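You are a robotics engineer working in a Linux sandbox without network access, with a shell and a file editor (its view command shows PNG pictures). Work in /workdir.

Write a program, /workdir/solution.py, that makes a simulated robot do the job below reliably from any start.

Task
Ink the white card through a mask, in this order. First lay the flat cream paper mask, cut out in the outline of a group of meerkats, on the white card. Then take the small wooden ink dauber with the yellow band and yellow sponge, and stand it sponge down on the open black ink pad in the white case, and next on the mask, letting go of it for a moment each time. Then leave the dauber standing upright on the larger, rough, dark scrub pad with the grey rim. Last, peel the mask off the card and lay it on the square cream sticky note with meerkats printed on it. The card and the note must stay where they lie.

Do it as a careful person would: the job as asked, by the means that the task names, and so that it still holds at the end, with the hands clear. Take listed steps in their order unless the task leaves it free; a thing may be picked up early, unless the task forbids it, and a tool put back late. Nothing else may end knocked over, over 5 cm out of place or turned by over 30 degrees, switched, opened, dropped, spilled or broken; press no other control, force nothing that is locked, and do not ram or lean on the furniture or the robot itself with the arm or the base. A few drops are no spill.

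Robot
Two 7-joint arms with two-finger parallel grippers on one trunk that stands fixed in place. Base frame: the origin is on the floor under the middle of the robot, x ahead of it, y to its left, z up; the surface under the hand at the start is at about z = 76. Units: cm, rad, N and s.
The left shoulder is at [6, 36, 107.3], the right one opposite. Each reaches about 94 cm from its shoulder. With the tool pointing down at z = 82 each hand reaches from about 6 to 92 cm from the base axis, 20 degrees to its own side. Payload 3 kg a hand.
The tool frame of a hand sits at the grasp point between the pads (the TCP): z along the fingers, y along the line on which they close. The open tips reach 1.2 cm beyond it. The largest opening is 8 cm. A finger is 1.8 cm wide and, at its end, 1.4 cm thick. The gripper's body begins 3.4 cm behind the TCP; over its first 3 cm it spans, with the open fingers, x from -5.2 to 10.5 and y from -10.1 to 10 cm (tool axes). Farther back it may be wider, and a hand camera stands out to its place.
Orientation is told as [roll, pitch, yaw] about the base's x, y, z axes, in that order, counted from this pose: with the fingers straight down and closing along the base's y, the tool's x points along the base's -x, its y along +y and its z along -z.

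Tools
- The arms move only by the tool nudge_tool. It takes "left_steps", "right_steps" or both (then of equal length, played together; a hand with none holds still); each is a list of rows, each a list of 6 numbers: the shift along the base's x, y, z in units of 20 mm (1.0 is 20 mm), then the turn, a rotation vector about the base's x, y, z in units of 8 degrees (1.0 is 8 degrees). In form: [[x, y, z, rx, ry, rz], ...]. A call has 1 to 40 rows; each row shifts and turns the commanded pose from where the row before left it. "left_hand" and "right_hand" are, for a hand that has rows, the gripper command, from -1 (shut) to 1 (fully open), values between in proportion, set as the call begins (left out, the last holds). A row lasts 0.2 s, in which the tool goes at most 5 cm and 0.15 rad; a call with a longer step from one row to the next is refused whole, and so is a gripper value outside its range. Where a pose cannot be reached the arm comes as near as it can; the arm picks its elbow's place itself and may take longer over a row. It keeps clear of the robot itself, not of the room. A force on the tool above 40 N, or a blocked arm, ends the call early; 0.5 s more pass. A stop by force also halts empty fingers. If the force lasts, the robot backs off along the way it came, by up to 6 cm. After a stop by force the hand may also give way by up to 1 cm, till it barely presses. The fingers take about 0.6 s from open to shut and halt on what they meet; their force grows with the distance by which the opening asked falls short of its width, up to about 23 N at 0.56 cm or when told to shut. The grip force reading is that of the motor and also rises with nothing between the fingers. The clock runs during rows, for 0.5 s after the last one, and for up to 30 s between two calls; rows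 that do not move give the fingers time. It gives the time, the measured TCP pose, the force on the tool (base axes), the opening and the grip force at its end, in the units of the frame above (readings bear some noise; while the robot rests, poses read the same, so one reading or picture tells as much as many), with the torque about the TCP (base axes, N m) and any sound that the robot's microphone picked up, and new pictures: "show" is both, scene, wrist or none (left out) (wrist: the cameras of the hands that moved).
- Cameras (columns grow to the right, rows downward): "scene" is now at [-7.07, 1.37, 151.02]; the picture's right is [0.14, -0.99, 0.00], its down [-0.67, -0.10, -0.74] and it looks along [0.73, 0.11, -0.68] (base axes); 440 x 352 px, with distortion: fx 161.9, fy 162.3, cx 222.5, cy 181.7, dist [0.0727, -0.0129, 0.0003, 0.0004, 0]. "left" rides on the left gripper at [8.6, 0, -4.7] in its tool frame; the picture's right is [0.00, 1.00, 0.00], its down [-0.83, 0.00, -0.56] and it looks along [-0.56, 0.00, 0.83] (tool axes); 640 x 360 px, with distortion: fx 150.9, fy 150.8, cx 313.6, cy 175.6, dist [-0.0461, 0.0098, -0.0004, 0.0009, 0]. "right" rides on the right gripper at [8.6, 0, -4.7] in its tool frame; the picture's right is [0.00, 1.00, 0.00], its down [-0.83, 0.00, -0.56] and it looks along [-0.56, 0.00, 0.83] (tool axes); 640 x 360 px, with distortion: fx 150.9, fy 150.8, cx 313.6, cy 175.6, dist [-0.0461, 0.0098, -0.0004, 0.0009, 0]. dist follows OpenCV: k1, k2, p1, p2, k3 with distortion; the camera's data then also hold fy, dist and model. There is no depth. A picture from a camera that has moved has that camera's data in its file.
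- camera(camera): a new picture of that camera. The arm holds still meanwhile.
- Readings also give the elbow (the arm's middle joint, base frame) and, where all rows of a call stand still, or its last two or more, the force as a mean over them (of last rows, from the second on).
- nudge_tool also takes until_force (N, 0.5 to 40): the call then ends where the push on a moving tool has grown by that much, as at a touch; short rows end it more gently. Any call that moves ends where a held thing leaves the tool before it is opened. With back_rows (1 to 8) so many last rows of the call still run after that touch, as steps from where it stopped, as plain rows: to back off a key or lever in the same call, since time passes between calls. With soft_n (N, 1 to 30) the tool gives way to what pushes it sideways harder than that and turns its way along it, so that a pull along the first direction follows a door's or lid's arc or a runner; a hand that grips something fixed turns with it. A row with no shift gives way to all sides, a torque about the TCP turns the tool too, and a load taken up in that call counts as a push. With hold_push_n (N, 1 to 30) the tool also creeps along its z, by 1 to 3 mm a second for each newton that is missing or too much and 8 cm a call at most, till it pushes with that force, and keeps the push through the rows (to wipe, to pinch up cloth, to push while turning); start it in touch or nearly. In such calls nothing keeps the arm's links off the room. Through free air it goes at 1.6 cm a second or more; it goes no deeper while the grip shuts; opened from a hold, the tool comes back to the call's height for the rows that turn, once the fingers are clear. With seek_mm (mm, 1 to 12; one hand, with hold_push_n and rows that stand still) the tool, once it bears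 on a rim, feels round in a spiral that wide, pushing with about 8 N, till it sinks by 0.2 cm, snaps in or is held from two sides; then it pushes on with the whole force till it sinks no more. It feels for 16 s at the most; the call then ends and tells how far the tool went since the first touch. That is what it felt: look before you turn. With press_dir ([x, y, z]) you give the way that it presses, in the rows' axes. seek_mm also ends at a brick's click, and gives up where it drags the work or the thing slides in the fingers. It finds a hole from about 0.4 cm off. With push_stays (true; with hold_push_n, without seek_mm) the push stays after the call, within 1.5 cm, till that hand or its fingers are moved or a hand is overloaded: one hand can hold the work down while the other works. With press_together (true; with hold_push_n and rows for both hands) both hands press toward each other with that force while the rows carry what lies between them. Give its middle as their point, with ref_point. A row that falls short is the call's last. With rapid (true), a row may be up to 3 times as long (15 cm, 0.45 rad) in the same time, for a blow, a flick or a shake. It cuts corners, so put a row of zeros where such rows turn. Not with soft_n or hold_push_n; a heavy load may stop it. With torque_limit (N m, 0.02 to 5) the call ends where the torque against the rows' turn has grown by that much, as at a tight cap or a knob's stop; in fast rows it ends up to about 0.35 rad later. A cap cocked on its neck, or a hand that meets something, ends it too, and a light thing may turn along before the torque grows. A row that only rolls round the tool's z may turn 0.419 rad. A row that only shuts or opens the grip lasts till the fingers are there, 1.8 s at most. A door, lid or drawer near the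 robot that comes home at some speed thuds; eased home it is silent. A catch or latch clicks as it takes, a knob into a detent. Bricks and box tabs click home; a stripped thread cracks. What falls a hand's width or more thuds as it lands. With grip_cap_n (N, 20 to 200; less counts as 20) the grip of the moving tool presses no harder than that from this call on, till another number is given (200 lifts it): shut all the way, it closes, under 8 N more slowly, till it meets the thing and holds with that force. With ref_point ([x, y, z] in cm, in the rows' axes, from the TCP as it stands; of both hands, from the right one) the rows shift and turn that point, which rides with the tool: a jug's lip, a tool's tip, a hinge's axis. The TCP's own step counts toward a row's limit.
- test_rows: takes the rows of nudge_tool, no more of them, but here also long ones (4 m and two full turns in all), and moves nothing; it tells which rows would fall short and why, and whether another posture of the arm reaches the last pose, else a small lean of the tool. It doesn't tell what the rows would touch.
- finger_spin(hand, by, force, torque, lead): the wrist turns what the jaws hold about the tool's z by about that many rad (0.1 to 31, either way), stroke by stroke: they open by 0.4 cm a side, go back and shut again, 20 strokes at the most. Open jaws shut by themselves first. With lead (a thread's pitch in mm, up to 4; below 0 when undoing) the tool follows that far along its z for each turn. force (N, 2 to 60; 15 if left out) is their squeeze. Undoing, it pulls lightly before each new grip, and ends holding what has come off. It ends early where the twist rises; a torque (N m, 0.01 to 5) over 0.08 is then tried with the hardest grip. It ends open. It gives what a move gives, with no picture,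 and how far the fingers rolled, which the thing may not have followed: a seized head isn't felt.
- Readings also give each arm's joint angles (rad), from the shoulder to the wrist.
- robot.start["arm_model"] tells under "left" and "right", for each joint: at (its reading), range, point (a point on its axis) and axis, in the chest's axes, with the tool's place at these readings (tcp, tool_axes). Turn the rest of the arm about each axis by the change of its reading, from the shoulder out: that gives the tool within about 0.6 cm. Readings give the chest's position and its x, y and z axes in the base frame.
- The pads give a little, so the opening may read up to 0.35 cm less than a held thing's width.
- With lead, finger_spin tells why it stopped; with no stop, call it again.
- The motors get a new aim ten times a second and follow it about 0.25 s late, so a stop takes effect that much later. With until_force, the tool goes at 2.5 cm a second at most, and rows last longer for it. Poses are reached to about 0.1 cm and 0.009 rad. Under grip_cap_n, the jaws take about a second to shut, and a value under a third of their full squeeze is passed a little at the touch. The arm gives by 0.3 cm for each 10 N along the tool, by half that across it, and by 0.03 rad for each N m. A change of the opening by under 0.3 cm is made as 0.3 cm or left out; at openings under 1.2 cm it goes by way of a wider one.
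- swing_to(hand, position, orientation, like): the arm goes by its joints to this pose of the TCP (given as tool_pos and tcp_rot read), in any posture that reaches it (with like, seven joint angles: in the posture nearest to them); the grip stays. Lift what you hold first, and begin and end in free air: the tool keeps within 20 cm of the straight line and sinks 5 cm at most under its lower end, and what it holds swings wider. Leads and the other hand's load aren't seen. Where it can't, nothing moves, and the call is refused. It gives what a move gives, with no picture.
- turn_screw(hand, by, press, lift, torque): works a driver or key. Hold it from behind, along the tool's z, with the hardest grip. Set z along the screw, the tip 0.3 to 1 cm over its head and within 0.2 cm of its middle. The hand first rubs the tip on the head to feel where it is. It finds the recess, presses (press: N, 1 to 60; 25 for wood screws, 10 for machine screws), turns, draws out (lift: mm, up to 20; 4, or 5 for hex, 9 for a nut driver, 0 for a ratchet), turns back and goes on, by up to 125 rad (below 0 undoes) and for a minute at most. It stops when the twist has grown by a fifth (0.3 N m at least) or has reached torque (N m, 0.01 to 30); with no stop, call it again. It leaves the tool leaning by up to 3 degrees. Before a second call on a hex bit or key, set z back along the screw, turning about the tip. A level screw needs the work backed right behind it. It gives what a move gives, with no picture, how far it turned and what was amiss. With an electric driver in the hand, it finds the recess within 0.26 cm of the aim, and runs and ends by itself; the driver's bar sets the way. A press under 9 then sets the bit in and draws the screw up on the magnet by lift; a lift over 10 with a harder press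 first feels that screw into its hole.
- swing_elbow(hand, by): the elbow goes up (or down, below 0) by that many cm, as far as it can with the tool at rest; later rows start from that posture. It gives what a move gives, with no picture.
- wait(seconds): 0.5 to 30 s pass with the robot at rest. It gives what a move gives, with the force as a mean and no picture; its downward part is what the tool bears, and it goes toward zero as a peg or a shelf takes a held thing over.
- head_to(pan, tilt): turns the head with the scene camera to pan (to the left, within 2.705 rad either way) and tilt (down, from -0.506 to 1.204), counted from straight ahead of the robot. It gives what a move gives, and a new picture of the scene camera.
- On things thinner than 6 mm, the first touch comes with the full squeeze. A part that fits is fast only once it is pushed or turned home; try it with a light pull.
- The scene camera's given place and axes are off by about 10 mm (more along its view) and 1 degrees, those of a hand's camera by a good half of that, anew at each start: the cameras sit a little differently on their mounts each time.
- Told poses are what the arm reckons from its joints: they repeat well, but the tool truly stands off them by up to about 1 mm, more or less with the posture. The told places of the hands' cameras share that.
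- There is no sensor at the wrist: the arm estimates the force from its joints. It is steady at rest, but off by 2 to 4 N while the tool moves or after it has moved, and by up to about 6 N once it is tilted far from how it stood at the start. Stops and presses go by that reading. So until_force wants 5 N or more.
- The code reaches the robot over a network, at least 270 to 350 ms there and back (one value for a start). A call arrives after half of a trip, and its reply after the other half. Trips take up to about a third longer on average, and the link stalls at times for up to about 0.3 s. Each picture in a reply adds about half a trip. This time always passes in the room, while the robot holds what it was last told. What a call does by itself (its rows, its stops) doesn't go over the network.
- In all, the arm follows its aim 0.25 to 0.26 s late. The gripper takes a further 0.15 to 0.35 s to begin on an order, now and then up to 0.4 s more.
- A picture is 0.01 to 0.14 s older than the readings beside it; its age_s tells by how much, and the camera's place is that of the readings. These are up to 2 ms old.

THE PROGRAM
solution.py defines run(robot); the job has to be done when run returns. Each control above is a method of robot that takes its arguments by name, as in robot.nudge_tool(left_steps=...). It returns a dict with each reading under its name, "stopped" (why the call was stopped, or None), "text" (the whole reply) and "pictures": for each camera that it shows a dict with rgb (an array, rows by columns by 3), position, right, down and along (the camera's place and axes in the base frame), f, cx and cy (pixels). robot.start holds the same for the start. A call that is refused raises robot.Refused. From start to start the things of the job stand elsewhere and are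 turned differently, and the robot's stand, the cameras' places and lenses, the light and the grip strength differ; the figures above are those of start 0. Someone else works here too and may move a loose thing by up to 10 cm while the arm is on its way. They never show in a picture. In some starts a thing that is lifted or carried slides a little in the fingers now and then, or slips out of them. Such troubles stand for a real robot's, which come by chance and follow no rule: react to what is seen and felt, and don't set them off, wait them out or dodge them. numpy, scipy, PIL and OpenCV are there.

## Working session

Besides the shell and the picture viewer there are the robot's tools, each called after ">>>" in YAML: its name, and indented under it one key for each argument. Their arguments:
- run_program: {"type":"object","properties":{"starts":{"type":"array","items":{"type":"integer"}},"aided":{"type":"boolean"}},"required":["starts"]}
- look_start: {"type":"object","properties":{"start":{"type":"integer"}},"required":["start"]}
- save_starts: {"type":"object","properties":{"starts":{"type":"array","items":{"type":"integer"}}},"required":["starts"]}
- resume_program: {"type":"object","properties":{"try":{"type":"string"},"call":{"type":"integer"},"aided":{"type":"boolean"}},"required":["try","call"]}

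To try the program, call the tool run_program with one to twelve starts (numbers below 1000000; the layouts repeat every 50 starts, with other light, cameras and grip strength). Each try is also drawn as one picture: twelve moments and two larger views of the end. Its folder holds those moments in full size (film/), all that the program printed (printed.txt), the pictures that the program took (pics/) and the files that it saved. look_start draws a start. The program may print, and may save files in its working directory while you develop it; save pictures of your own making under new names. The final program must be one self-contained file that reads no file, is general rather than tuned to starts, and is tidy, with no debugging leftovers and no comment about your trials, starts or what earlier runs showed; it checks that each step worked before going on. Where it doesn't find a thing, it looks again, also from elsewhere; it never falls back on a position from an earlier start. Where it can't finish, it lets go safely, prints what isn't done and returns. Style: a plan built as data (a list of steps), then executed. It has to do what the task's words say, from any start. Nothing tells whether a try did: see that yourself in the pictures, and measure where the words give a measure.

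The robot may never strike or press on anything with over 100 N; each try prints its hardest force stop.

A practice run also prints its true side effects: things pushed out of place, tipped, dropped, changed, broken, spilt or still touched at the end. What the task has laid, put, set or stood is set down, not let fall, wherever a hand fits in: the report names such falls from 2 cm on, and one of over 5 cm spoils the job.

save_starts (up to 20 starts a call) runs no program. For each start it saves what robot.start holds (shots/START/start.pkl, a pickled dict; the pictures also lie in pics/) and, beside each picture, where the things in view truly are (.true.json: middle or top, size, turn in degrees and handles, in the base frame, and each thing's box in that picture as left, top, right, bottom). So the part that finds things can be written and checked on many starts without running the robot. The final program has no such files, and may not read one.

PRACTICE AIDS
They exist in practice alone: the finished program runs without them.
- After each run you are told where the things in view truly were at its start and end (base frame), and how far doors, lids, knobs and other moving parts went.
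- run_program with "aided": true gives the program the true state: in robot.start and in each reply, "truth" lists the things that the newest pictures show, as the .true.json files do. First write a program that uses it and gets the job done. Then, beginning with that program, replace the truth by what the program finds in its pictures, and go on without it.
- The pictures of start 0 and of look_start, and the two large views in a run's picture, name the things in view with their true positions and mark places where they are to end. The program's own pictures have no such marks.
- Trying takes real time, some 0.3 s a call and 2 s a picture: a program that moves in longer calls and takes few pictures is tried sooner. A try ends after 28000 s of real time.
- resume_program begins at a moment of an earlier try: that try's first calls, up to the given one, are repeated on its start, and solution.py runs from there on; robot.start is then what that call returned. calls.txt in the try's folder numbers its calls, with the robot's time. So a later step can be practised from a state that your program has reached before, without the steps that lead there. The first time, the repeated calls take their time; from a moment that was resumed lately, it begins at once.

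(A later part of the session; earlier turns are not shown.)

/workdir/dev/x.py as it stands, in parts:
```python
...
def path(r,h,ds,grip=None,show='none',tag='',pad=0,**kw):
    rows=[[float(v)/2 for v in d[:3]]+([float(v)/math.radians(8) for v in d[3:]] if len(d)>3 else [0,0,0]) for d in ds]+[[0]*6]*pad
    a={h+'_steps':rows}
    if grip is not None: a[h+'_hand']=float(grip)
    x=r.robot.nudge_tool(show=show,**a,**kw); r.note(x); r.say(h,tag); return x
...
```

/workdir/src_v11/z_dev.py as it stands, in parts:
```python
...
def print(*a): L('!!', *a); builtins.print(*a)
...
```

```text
truly, at the start (base frame, cm): flat meerkat mask middle [41.4, 0.0, 76.0], its own corners [[40.0, 3.4, 76.0], [40.0, -3.4, 76.0], [43.9, -1.2, 76.0], [44.1, -0.1, 76.0]], 100% lying open; white stamped card middle [55.9, 5.6, 76.3], its own corners [[50.8, 11.9, 76.3], [50.8, -0.8, 76.3], [61.0, -0.8, 76.3], [61.0, 11.9, 76.3]], 100% lying open; yellow ink dauber middle [29.7, -5.1, 78.5], turned 16.0 degrees; black ink pad middle [69.3, -16.2, 77.7], turned -84.0 degrees; stamp scrub pad middle [39.5, 12.8, 76.7], turned -97.0 degrees; stamped sticky note middle [53.8, -9.3, 76.5], its own corners [[50.0, -5.5, 76.3], [50.0, -13.1, 76.3], [57.6, -13.0, 76.8], [57.5, -5.4, 76.8]], 100% lying open; meerkat stamp middle [69.1, 9.4, 78.3], turned -87.0 degrees; large acrylic block middle [69.8, 8.9, 77.1], turned -86.0 degrees; lid of the red ink pad middle [64.7, -45.0, 77.7], turned to -0.0 degrees (shut 0.0, open 170.0); cream card middle [51.5, -46.0, 76.0], its own corners [[47.5, -41.0, 76.0], [48.1, -51.4, 76.0], [55.5, -51.0, 76.0], [54.9, -40.6, 76.0]], 100% lying open; red ink pad middle [65.0, -45.0, 76.7], turned -90.0 degrees; ink pad lid middle [69.3, -16.2, 76.7],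 turned -84.0 degrees; grid paper pad middle [61.7, -2.1, 76.1], turned -90.0 degrees; blue cap middle [71.0, 43.0, 77.6], turned -90.0 degrees; blue ink cube middle [71.0, 43.0, 76.8], turned -90.0 degrees; small acrylic block middle [87.0, 20.0, 76.8], turned -95.0 degrees
truly, at the end (base frame, cm): flat meerkat mask middle [53.3, -9.4, 76.5], its own corners [[52.0, -6.0, 76.3], [52.0, -12.8, 76.3], [54.5, -10.6, 77.4], [54.5, -9.5, 77.3]], 100% lying open; white stamped card middle [56.1, 5.5, 76.3], its own corners [[51.0, 11.9, 76.3], [51.0, -0.8, 76.3], [61.1, -0.8, 76.3], [61.2, 11.9, 76.3]], 100% lying open; yellow ink dauber middle [39.6, 13.0, 79.9], turned 9.0 degrees; black ink pad middle [69.3, -16.1, 77.7], turned -84.0 degrees; stamp scrub pad middle [39.5, 12.8, 76.7], turned -97.0 degrees; stamped sticky note middle [53.8, -9.3, 76.3], its own corners [[50.0, -5.5, 76.3], [50.1, -13.1, 76.3], [57.6, -13.1, 76.3], [57.6, -5.5, 76.3]], 100% lying open; cream card middle [51.5, -46.0, 76.0], its own corners [[47.5, -41.0, 76.0], [48.1, -51.4, 76.0], [55.5, -51.0, 76.0], [54.9, -40.6, 76.0]], 100% lying open; lid of the red ink pad middle [64.7, -45.0, 77.7], turned to -0.0 degrees (shut 0.0, open 170.0); red ink pad middle [65.0, -45.0, 76.7], turned -90.0 degrees; blue card middle [51.0, -60.0, 76.0], its own corners [[47.7, -54.5, 76.0], [46.9, -65.0, 76.0], [54.3, -65.5, 76.0], [55.1, -55.0, 76.0]], 100% lying open; blue cap middle [71.0, 43.0, 77.6], turned -90.0 degrees; red cap middle [69.0, 50.0, 77.6], turned -90.0 degrees; blue ink cube middle [71.0, 43.0, 76.8], turned -90.0 degrees; red ink cube middle [69.0, 50.0, 76.8], turned -90.0 degrees; lid of the blue ink pad middle [64.7, -60.0, 77.7], turned to -0.0 degrees (shut 0.0, open 170.0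); blue ink pad middle [65.0, -60.0, 76.7], turned -90.0 degrees
truly, parts that move: lid of the red ink pad turns from 0 (shut) to 170 (open) degrees: -0 at the start, -0 to -0 on the way, -0 at the end; lid of the blue ink pad turns from 0 (shut) to 170 (open) degrees: -0 at the start, -0 to -0 on the way, -0 at the end

start 445: the program ran to its end; ended at 595 s after 287 calls; force stops 1, the hardest at 40 N; side effects: none; picture: runs/116_start445/film.png
truly, at the start (base frame, cm): flat meerkat mask middle [46.4, -5.0, 76.0], its own corners [[45.0, -1.6, 76.0], [45.0, -8.4, 76.0], [48.9, -6.2, 76.0], [49.1, -5.1, 76.0]], 100% lying open; white stamped card middle [60.9, 0.5, 76.3], its own corners [[55.8, 6.9, 76.3], [55.8, -5.8, 76.3], [66.0, -5.8, 76.3], [66.0, 6.9, 76.3]], 100% lying open; yellow ink dauber middle [35.0, -30.1, 78.5], turned 151.0 degrees; black ink pad middle [74.3, -21.2, 77.7], turned -84.0 degrees; stamp scrub pad middle [45.0, 39.1, 76.7], turned 141.0 degrees; stamped sticky note middle [58.8, -14.3, 76.5], its own corners [[55.0, -10.5, 76.3], [55.0, -18.1, 76.3], [62.6, -18.1, 76.8], [62.5, -10.5, 76.8]], 100% lying open; cream card middle [56.5, -51.0, 76.0], its own corners [[52.5, -46.0, 76.0], [53.1, -56.4, 76.0], [60.5, -56.1, 76.0], [59.9, -45.6, 76.0]], 100% lying open; lid of the red ink pad middle [69.7, -50.0, 77.7], turned to -0.0 degrees (shut 0.0, open 170.0); red ink pad middle [70.0, -50.0, 76.7], turned -90.0 degrees; ink pad lid middle [74.3, -21.2, 76.7], turned -84.0 degrees; meerkat stamp middle [74.1, 4.4, 78.3], turned -87.0 degrees; grid paper pad middle [66.7, -7.1, 76.1], turned -90.0 degrees; large acrylic block middle [74.8, 3.9, 77.1], turned -86.0 degrees; blue card middle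 [56.0, -65.0, 76.0], its own corners [[52.7, -59.5, 76.0], [51.9, -70.0, 76.0], [59.3, -70.5, 76.0], [60.0, -60.0, 76.0]], 100% lying open; lid of the blue ink pad middle [69.7, -65.0, 77.7], turned to -0.0 degrees (shut 0.0, open 170.0); wooden sun stamp middle [87.5, -47.0, 77.2], turned -86.0 degrees
truly, at the end (base frame, cm): flat meerkat mask middle [58.0, -14.5, 76.5], its own corners [[56.6, -11.2, 76.3], [56.8, -17.9, 76.3], [59.5, -15.7, 77.4], [59.5, -14.6, 77.4]], 100% lying open; white stamped card middle [61.1, 0.5, 76.3], its own corners [[56.0, 6.9, 76.3], [56.0, -5.8, 76.3], [66.1, -5.9, 76.3], [66.2, 6.8, 76.3]], 100% lying open; yellow ink dauber middle [45.0, 39.1, 79.9], turned 171.0 degrees; black ink pad middle [74.5, -21.1, 77.7], turned -84.0 degrees; stamp scrub pad middle [45.0, 39.1, 76.7], turned 141.0 degrees; stamped sticky note middle [58.8, -14.3, 76.3], its own corners [[55.0, -10.5, 76.3], [55.1, -18.1, 76.3], [62.6, -18.1, 76.3], [62.6, -10.5, 76.3]], 100% lying open; cream card middle [56.5, -51.0, 76.0], its own corners [[52.5, -46.0, 76.0], [53.1, -56.4, 76.0], [60.5, -56.1, 76.0], [59.9, -45.6, 76.0]], 100% lying open; lid of the red ink pad middle [69.7, -50.0, 77.7], turned to -0.0 degrees (shut 0.0, open 170.0); red ink pad middle [70.0, -50.0, 76.7], turned -90.0 degrees; blue card middle [56.0, -65.0, 76.0], its own corners [[52.7, -59.5, 76.0], [51.9, -70.0, 76.0], [59.3, -70.5, 76.0], [60.0, -60.0, 76.0]], 100% lying open; red cap middle [74.0, 45.0, 77.6], turned -90.0 degrees; red ink cube middle [74.0, 45.0, 76.8], turned -90.0 degrees; blue cap middle [76.0, 38.0, 77.6], turned -90.0 degrees; blue ink cube middle [76.0, 38.0, 76.8], turned -90.0 degrees; stamping press middle [65.5, 65.0, 77.3], turned -90.0 degrees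; ink pad lid middle [74.5, -21.1, 76.7], turned -84.0 degrees
truly, parts that move: lid of the red ink pad turns from 0 (shut) to 170 (open) degrees: -0 at the start, -0 to -0 on the way, -0 at the end; lid of the blue ink pad turns from 0 (shut) to 170 (open) degrees: -0 at the start, -0 to -0 on the way, -0 at the end; lid of the stamping press turns from 0 (shut) to 112 (open) degrees: 112 at the start, 112 to 112 on the way, 112 at the end
stand the dauber on the ink pad: the dauber slipped out of the fingers
```

```bash
cd /workdir; python3 dev/keys.py 116; python3 - <<'EOF'
from PIL import Image, ImageDraw
import glob,os
for s,lo,hi,out in (('423',0,999,'dev/m423.png'),('445',95,200,'dev/m445.png')):
    ps=[p for p in sorted(glob.glob('runs/116_start%s/pics/*.png'%s)) if lo<=int(os.path.basename(p)[:3])<=hi and not os.path.basename(p).startswith('000')]
    n=len(ps); print(s,n)
    cols=12 if n>30 else 5
    W,H=(133,100) if n>30 else (320,240)
    m=Image.new('RGB',(W*cols,H*((n+cols-1)//cols)))
    for k,p in enumerate(ps):
        im=Image.open(p).convert('RGB').crop((154,20,474,260)).resize((W,H),Image.LANCZOS)
        ImageDraw.Draw(im).text((3,3),os.path.basename(p)[:-4],fill=(255,0,0))
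        m.paste(im,(W*(k%cols),H*(k//cols)))
    m.save(out)
EOF
```

```text
423 78
445 17
```

View /workdir/dev/keys.png

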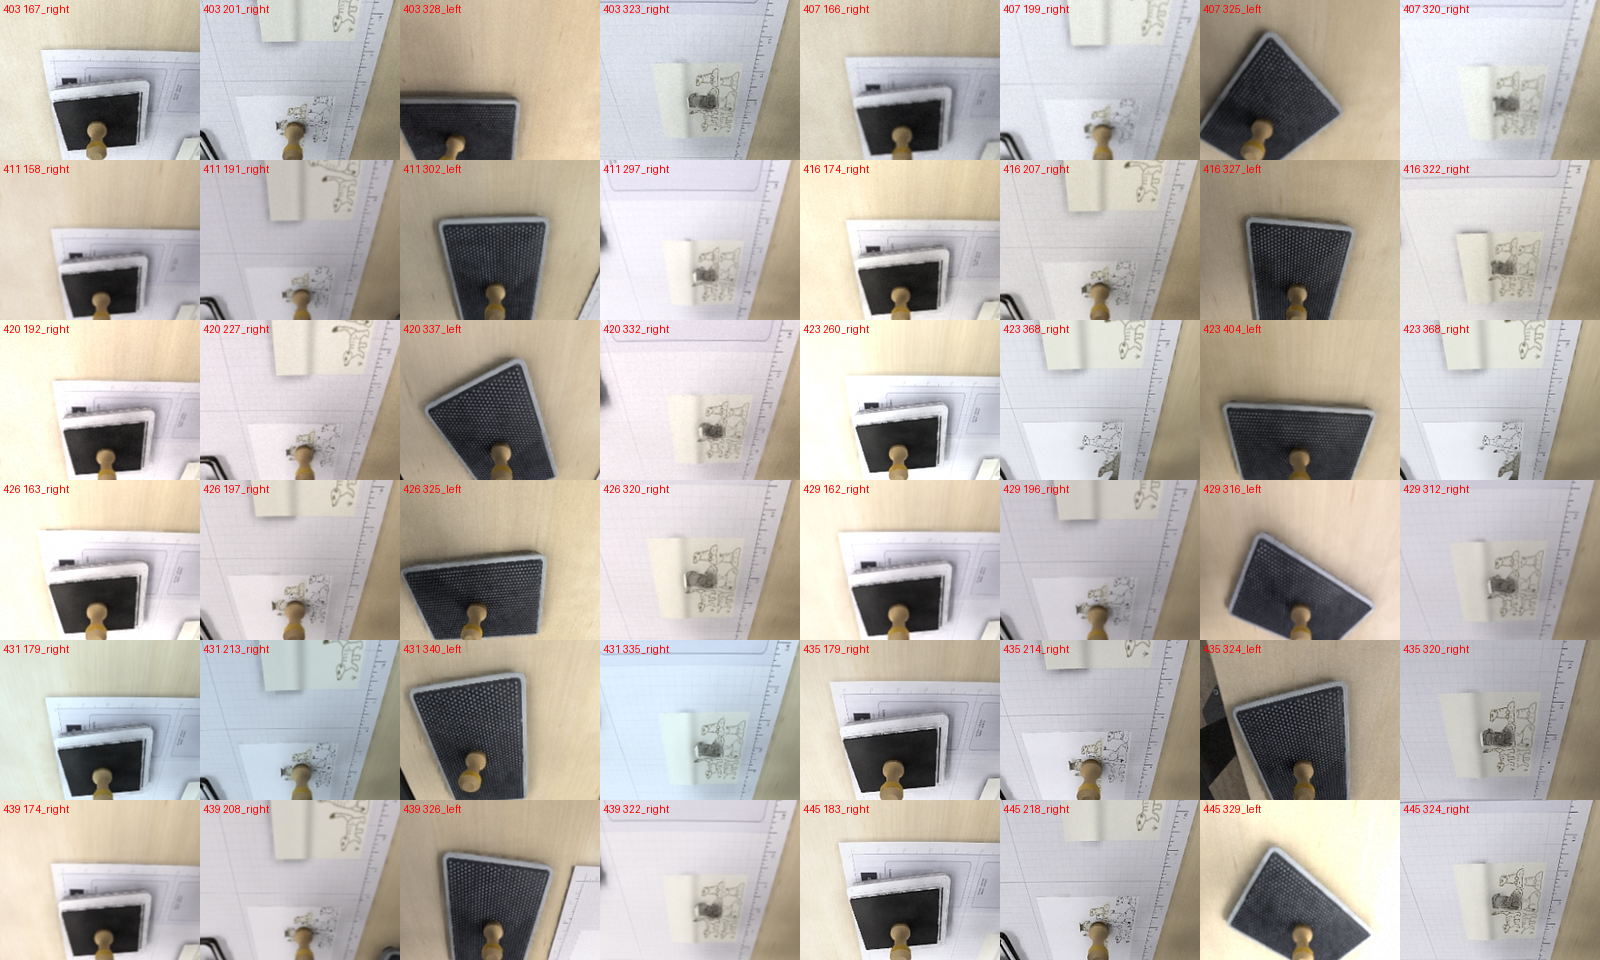

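View /workdir/dev/m423.png

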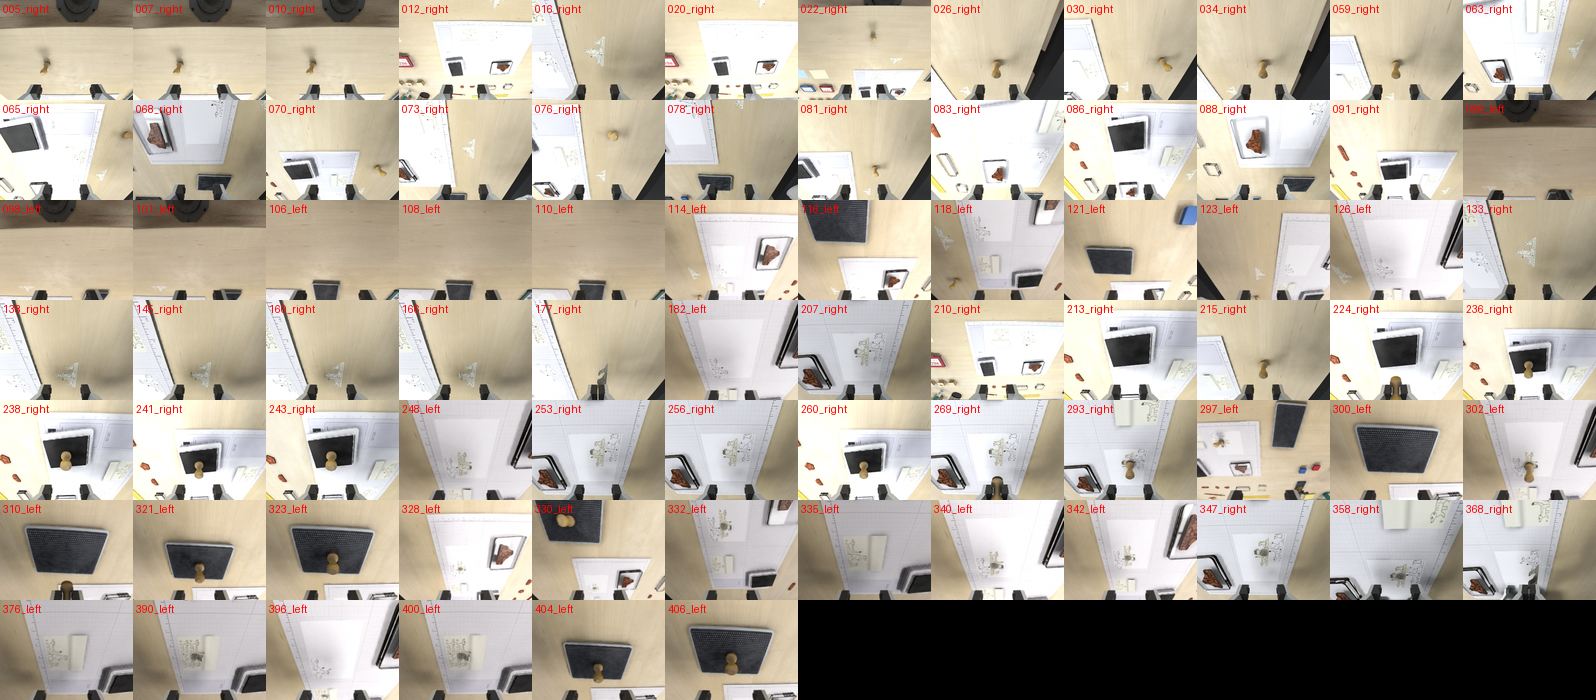

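View /workdir/dev/m445.png

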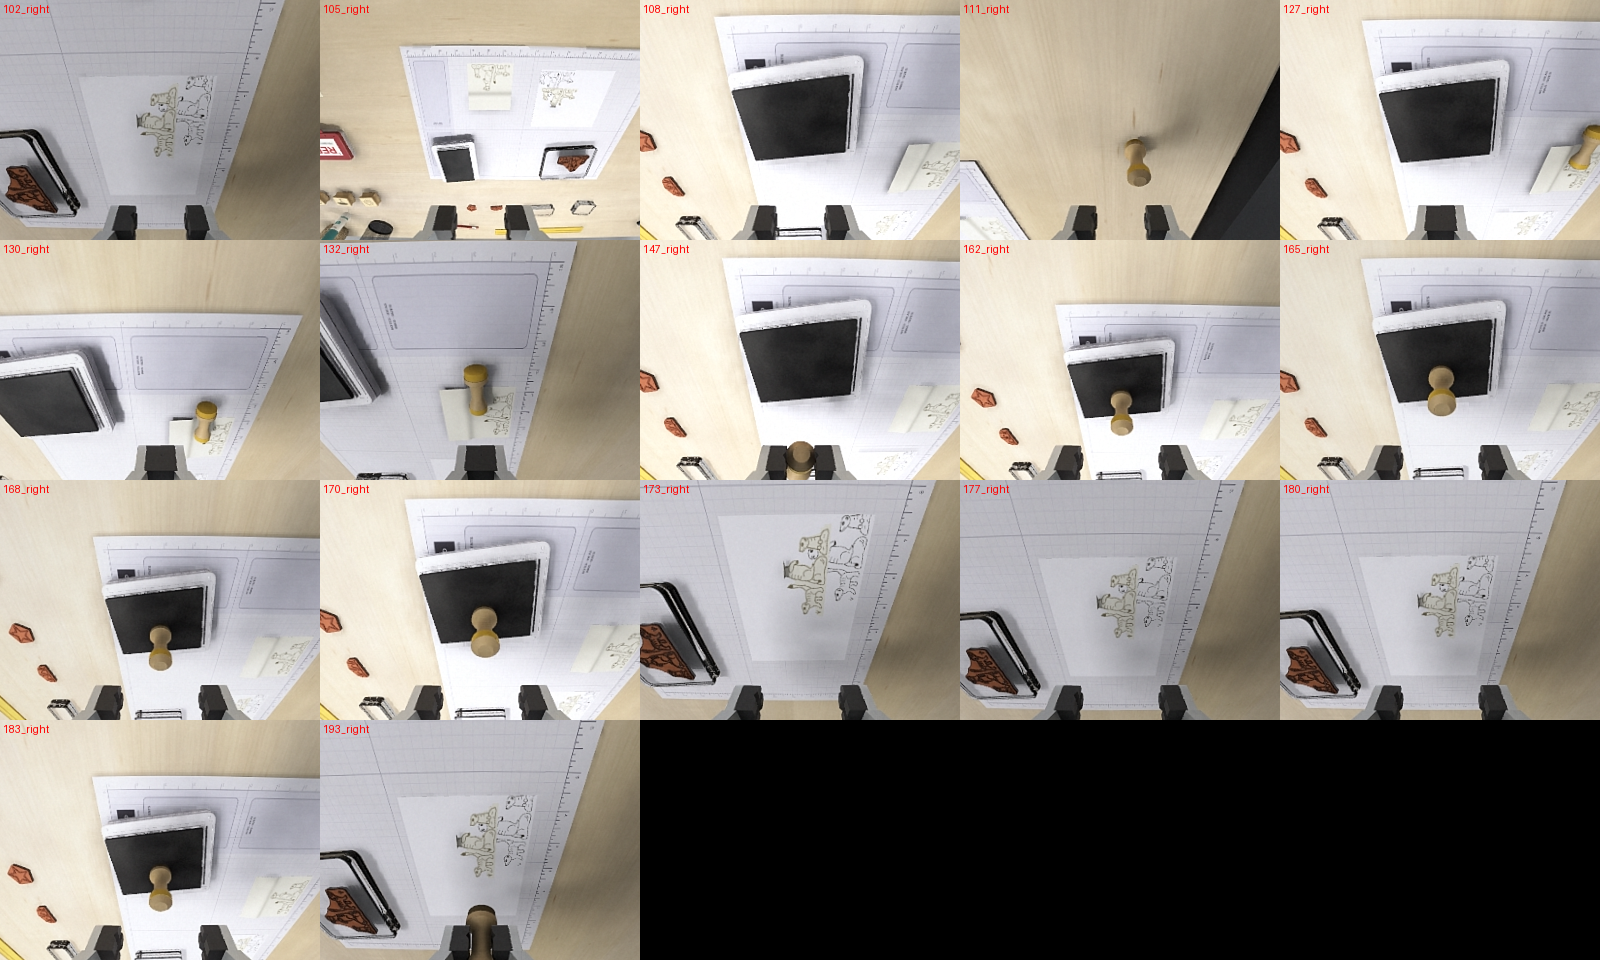

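```bash
cd /workdir; cmp solution.py dev/final_b.py && cmp solution.py runs/116_start445/solution.py && cmp solution.py runs/115_start301/solution.py && echo same; tail -45 solution.py; cat runs/11[56]_*/printed.txt | cut -c1-120
```

```text
same
    side: str
    action: object
    arguments: tuple = ()
    patience: int = 20


PLAN = [
    Step("make room round the mask", "right", Job.make_room),
    Step("lay the mask on the card", "right", Job.mask_to_card),
    Step("stand the dauber on the ink pad", "right", Job.stand_dauber, (INK_PAD.name,)),
    Step("stand the dauber on the mask", "right", Job.ink_mask),
    Step("leave the dauber on the scrub pad", "left", Job.stand_dauber, (SCRUB_PAD.name,)),
    Step("lay the mask on the sticky note", "right", Job.mask_to_note),
    Step("see that the card and the note have stayed", "right", Job.check_papers, patience=2),
    Step("see that the dauber still stands", "left", Job.keep_dauber_on, (SCRUB_PAD.name,)),
]


def carry_out(job, step):
    patience = step.patience
    while patience > 0:
        try:
            job.let_go()
            job.use(step.side)
            step.action(job, *step.arguments)
            return True
        except Setback as setback:
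            print(f"{step.text}: {setback}")
            patience -= setback.cost
            if isinstance(setback, Slip):
                job.seen[setback.thing] = Place(setback.point)
    with contextlib.suppress(Setback):
        job.let_go()
    return False


def run(robot):
    job = Job(robot)
    for number, step in enumerate(PLAN):
        if not carry_out(job, step):
            print("Not done:", "; ".join(left.text for left in PLAN[number:]))
            break
    for hand in (job.hand, job.helper):
        with contextlib.suppress(Setback):
            hand.park()
stand the dauber on the mask: the right hand was stopped in row 3 (right hand): the force on the tool passed its limit a
stand the dauber on the ink pad: the dauber slipped out of the fingers
```

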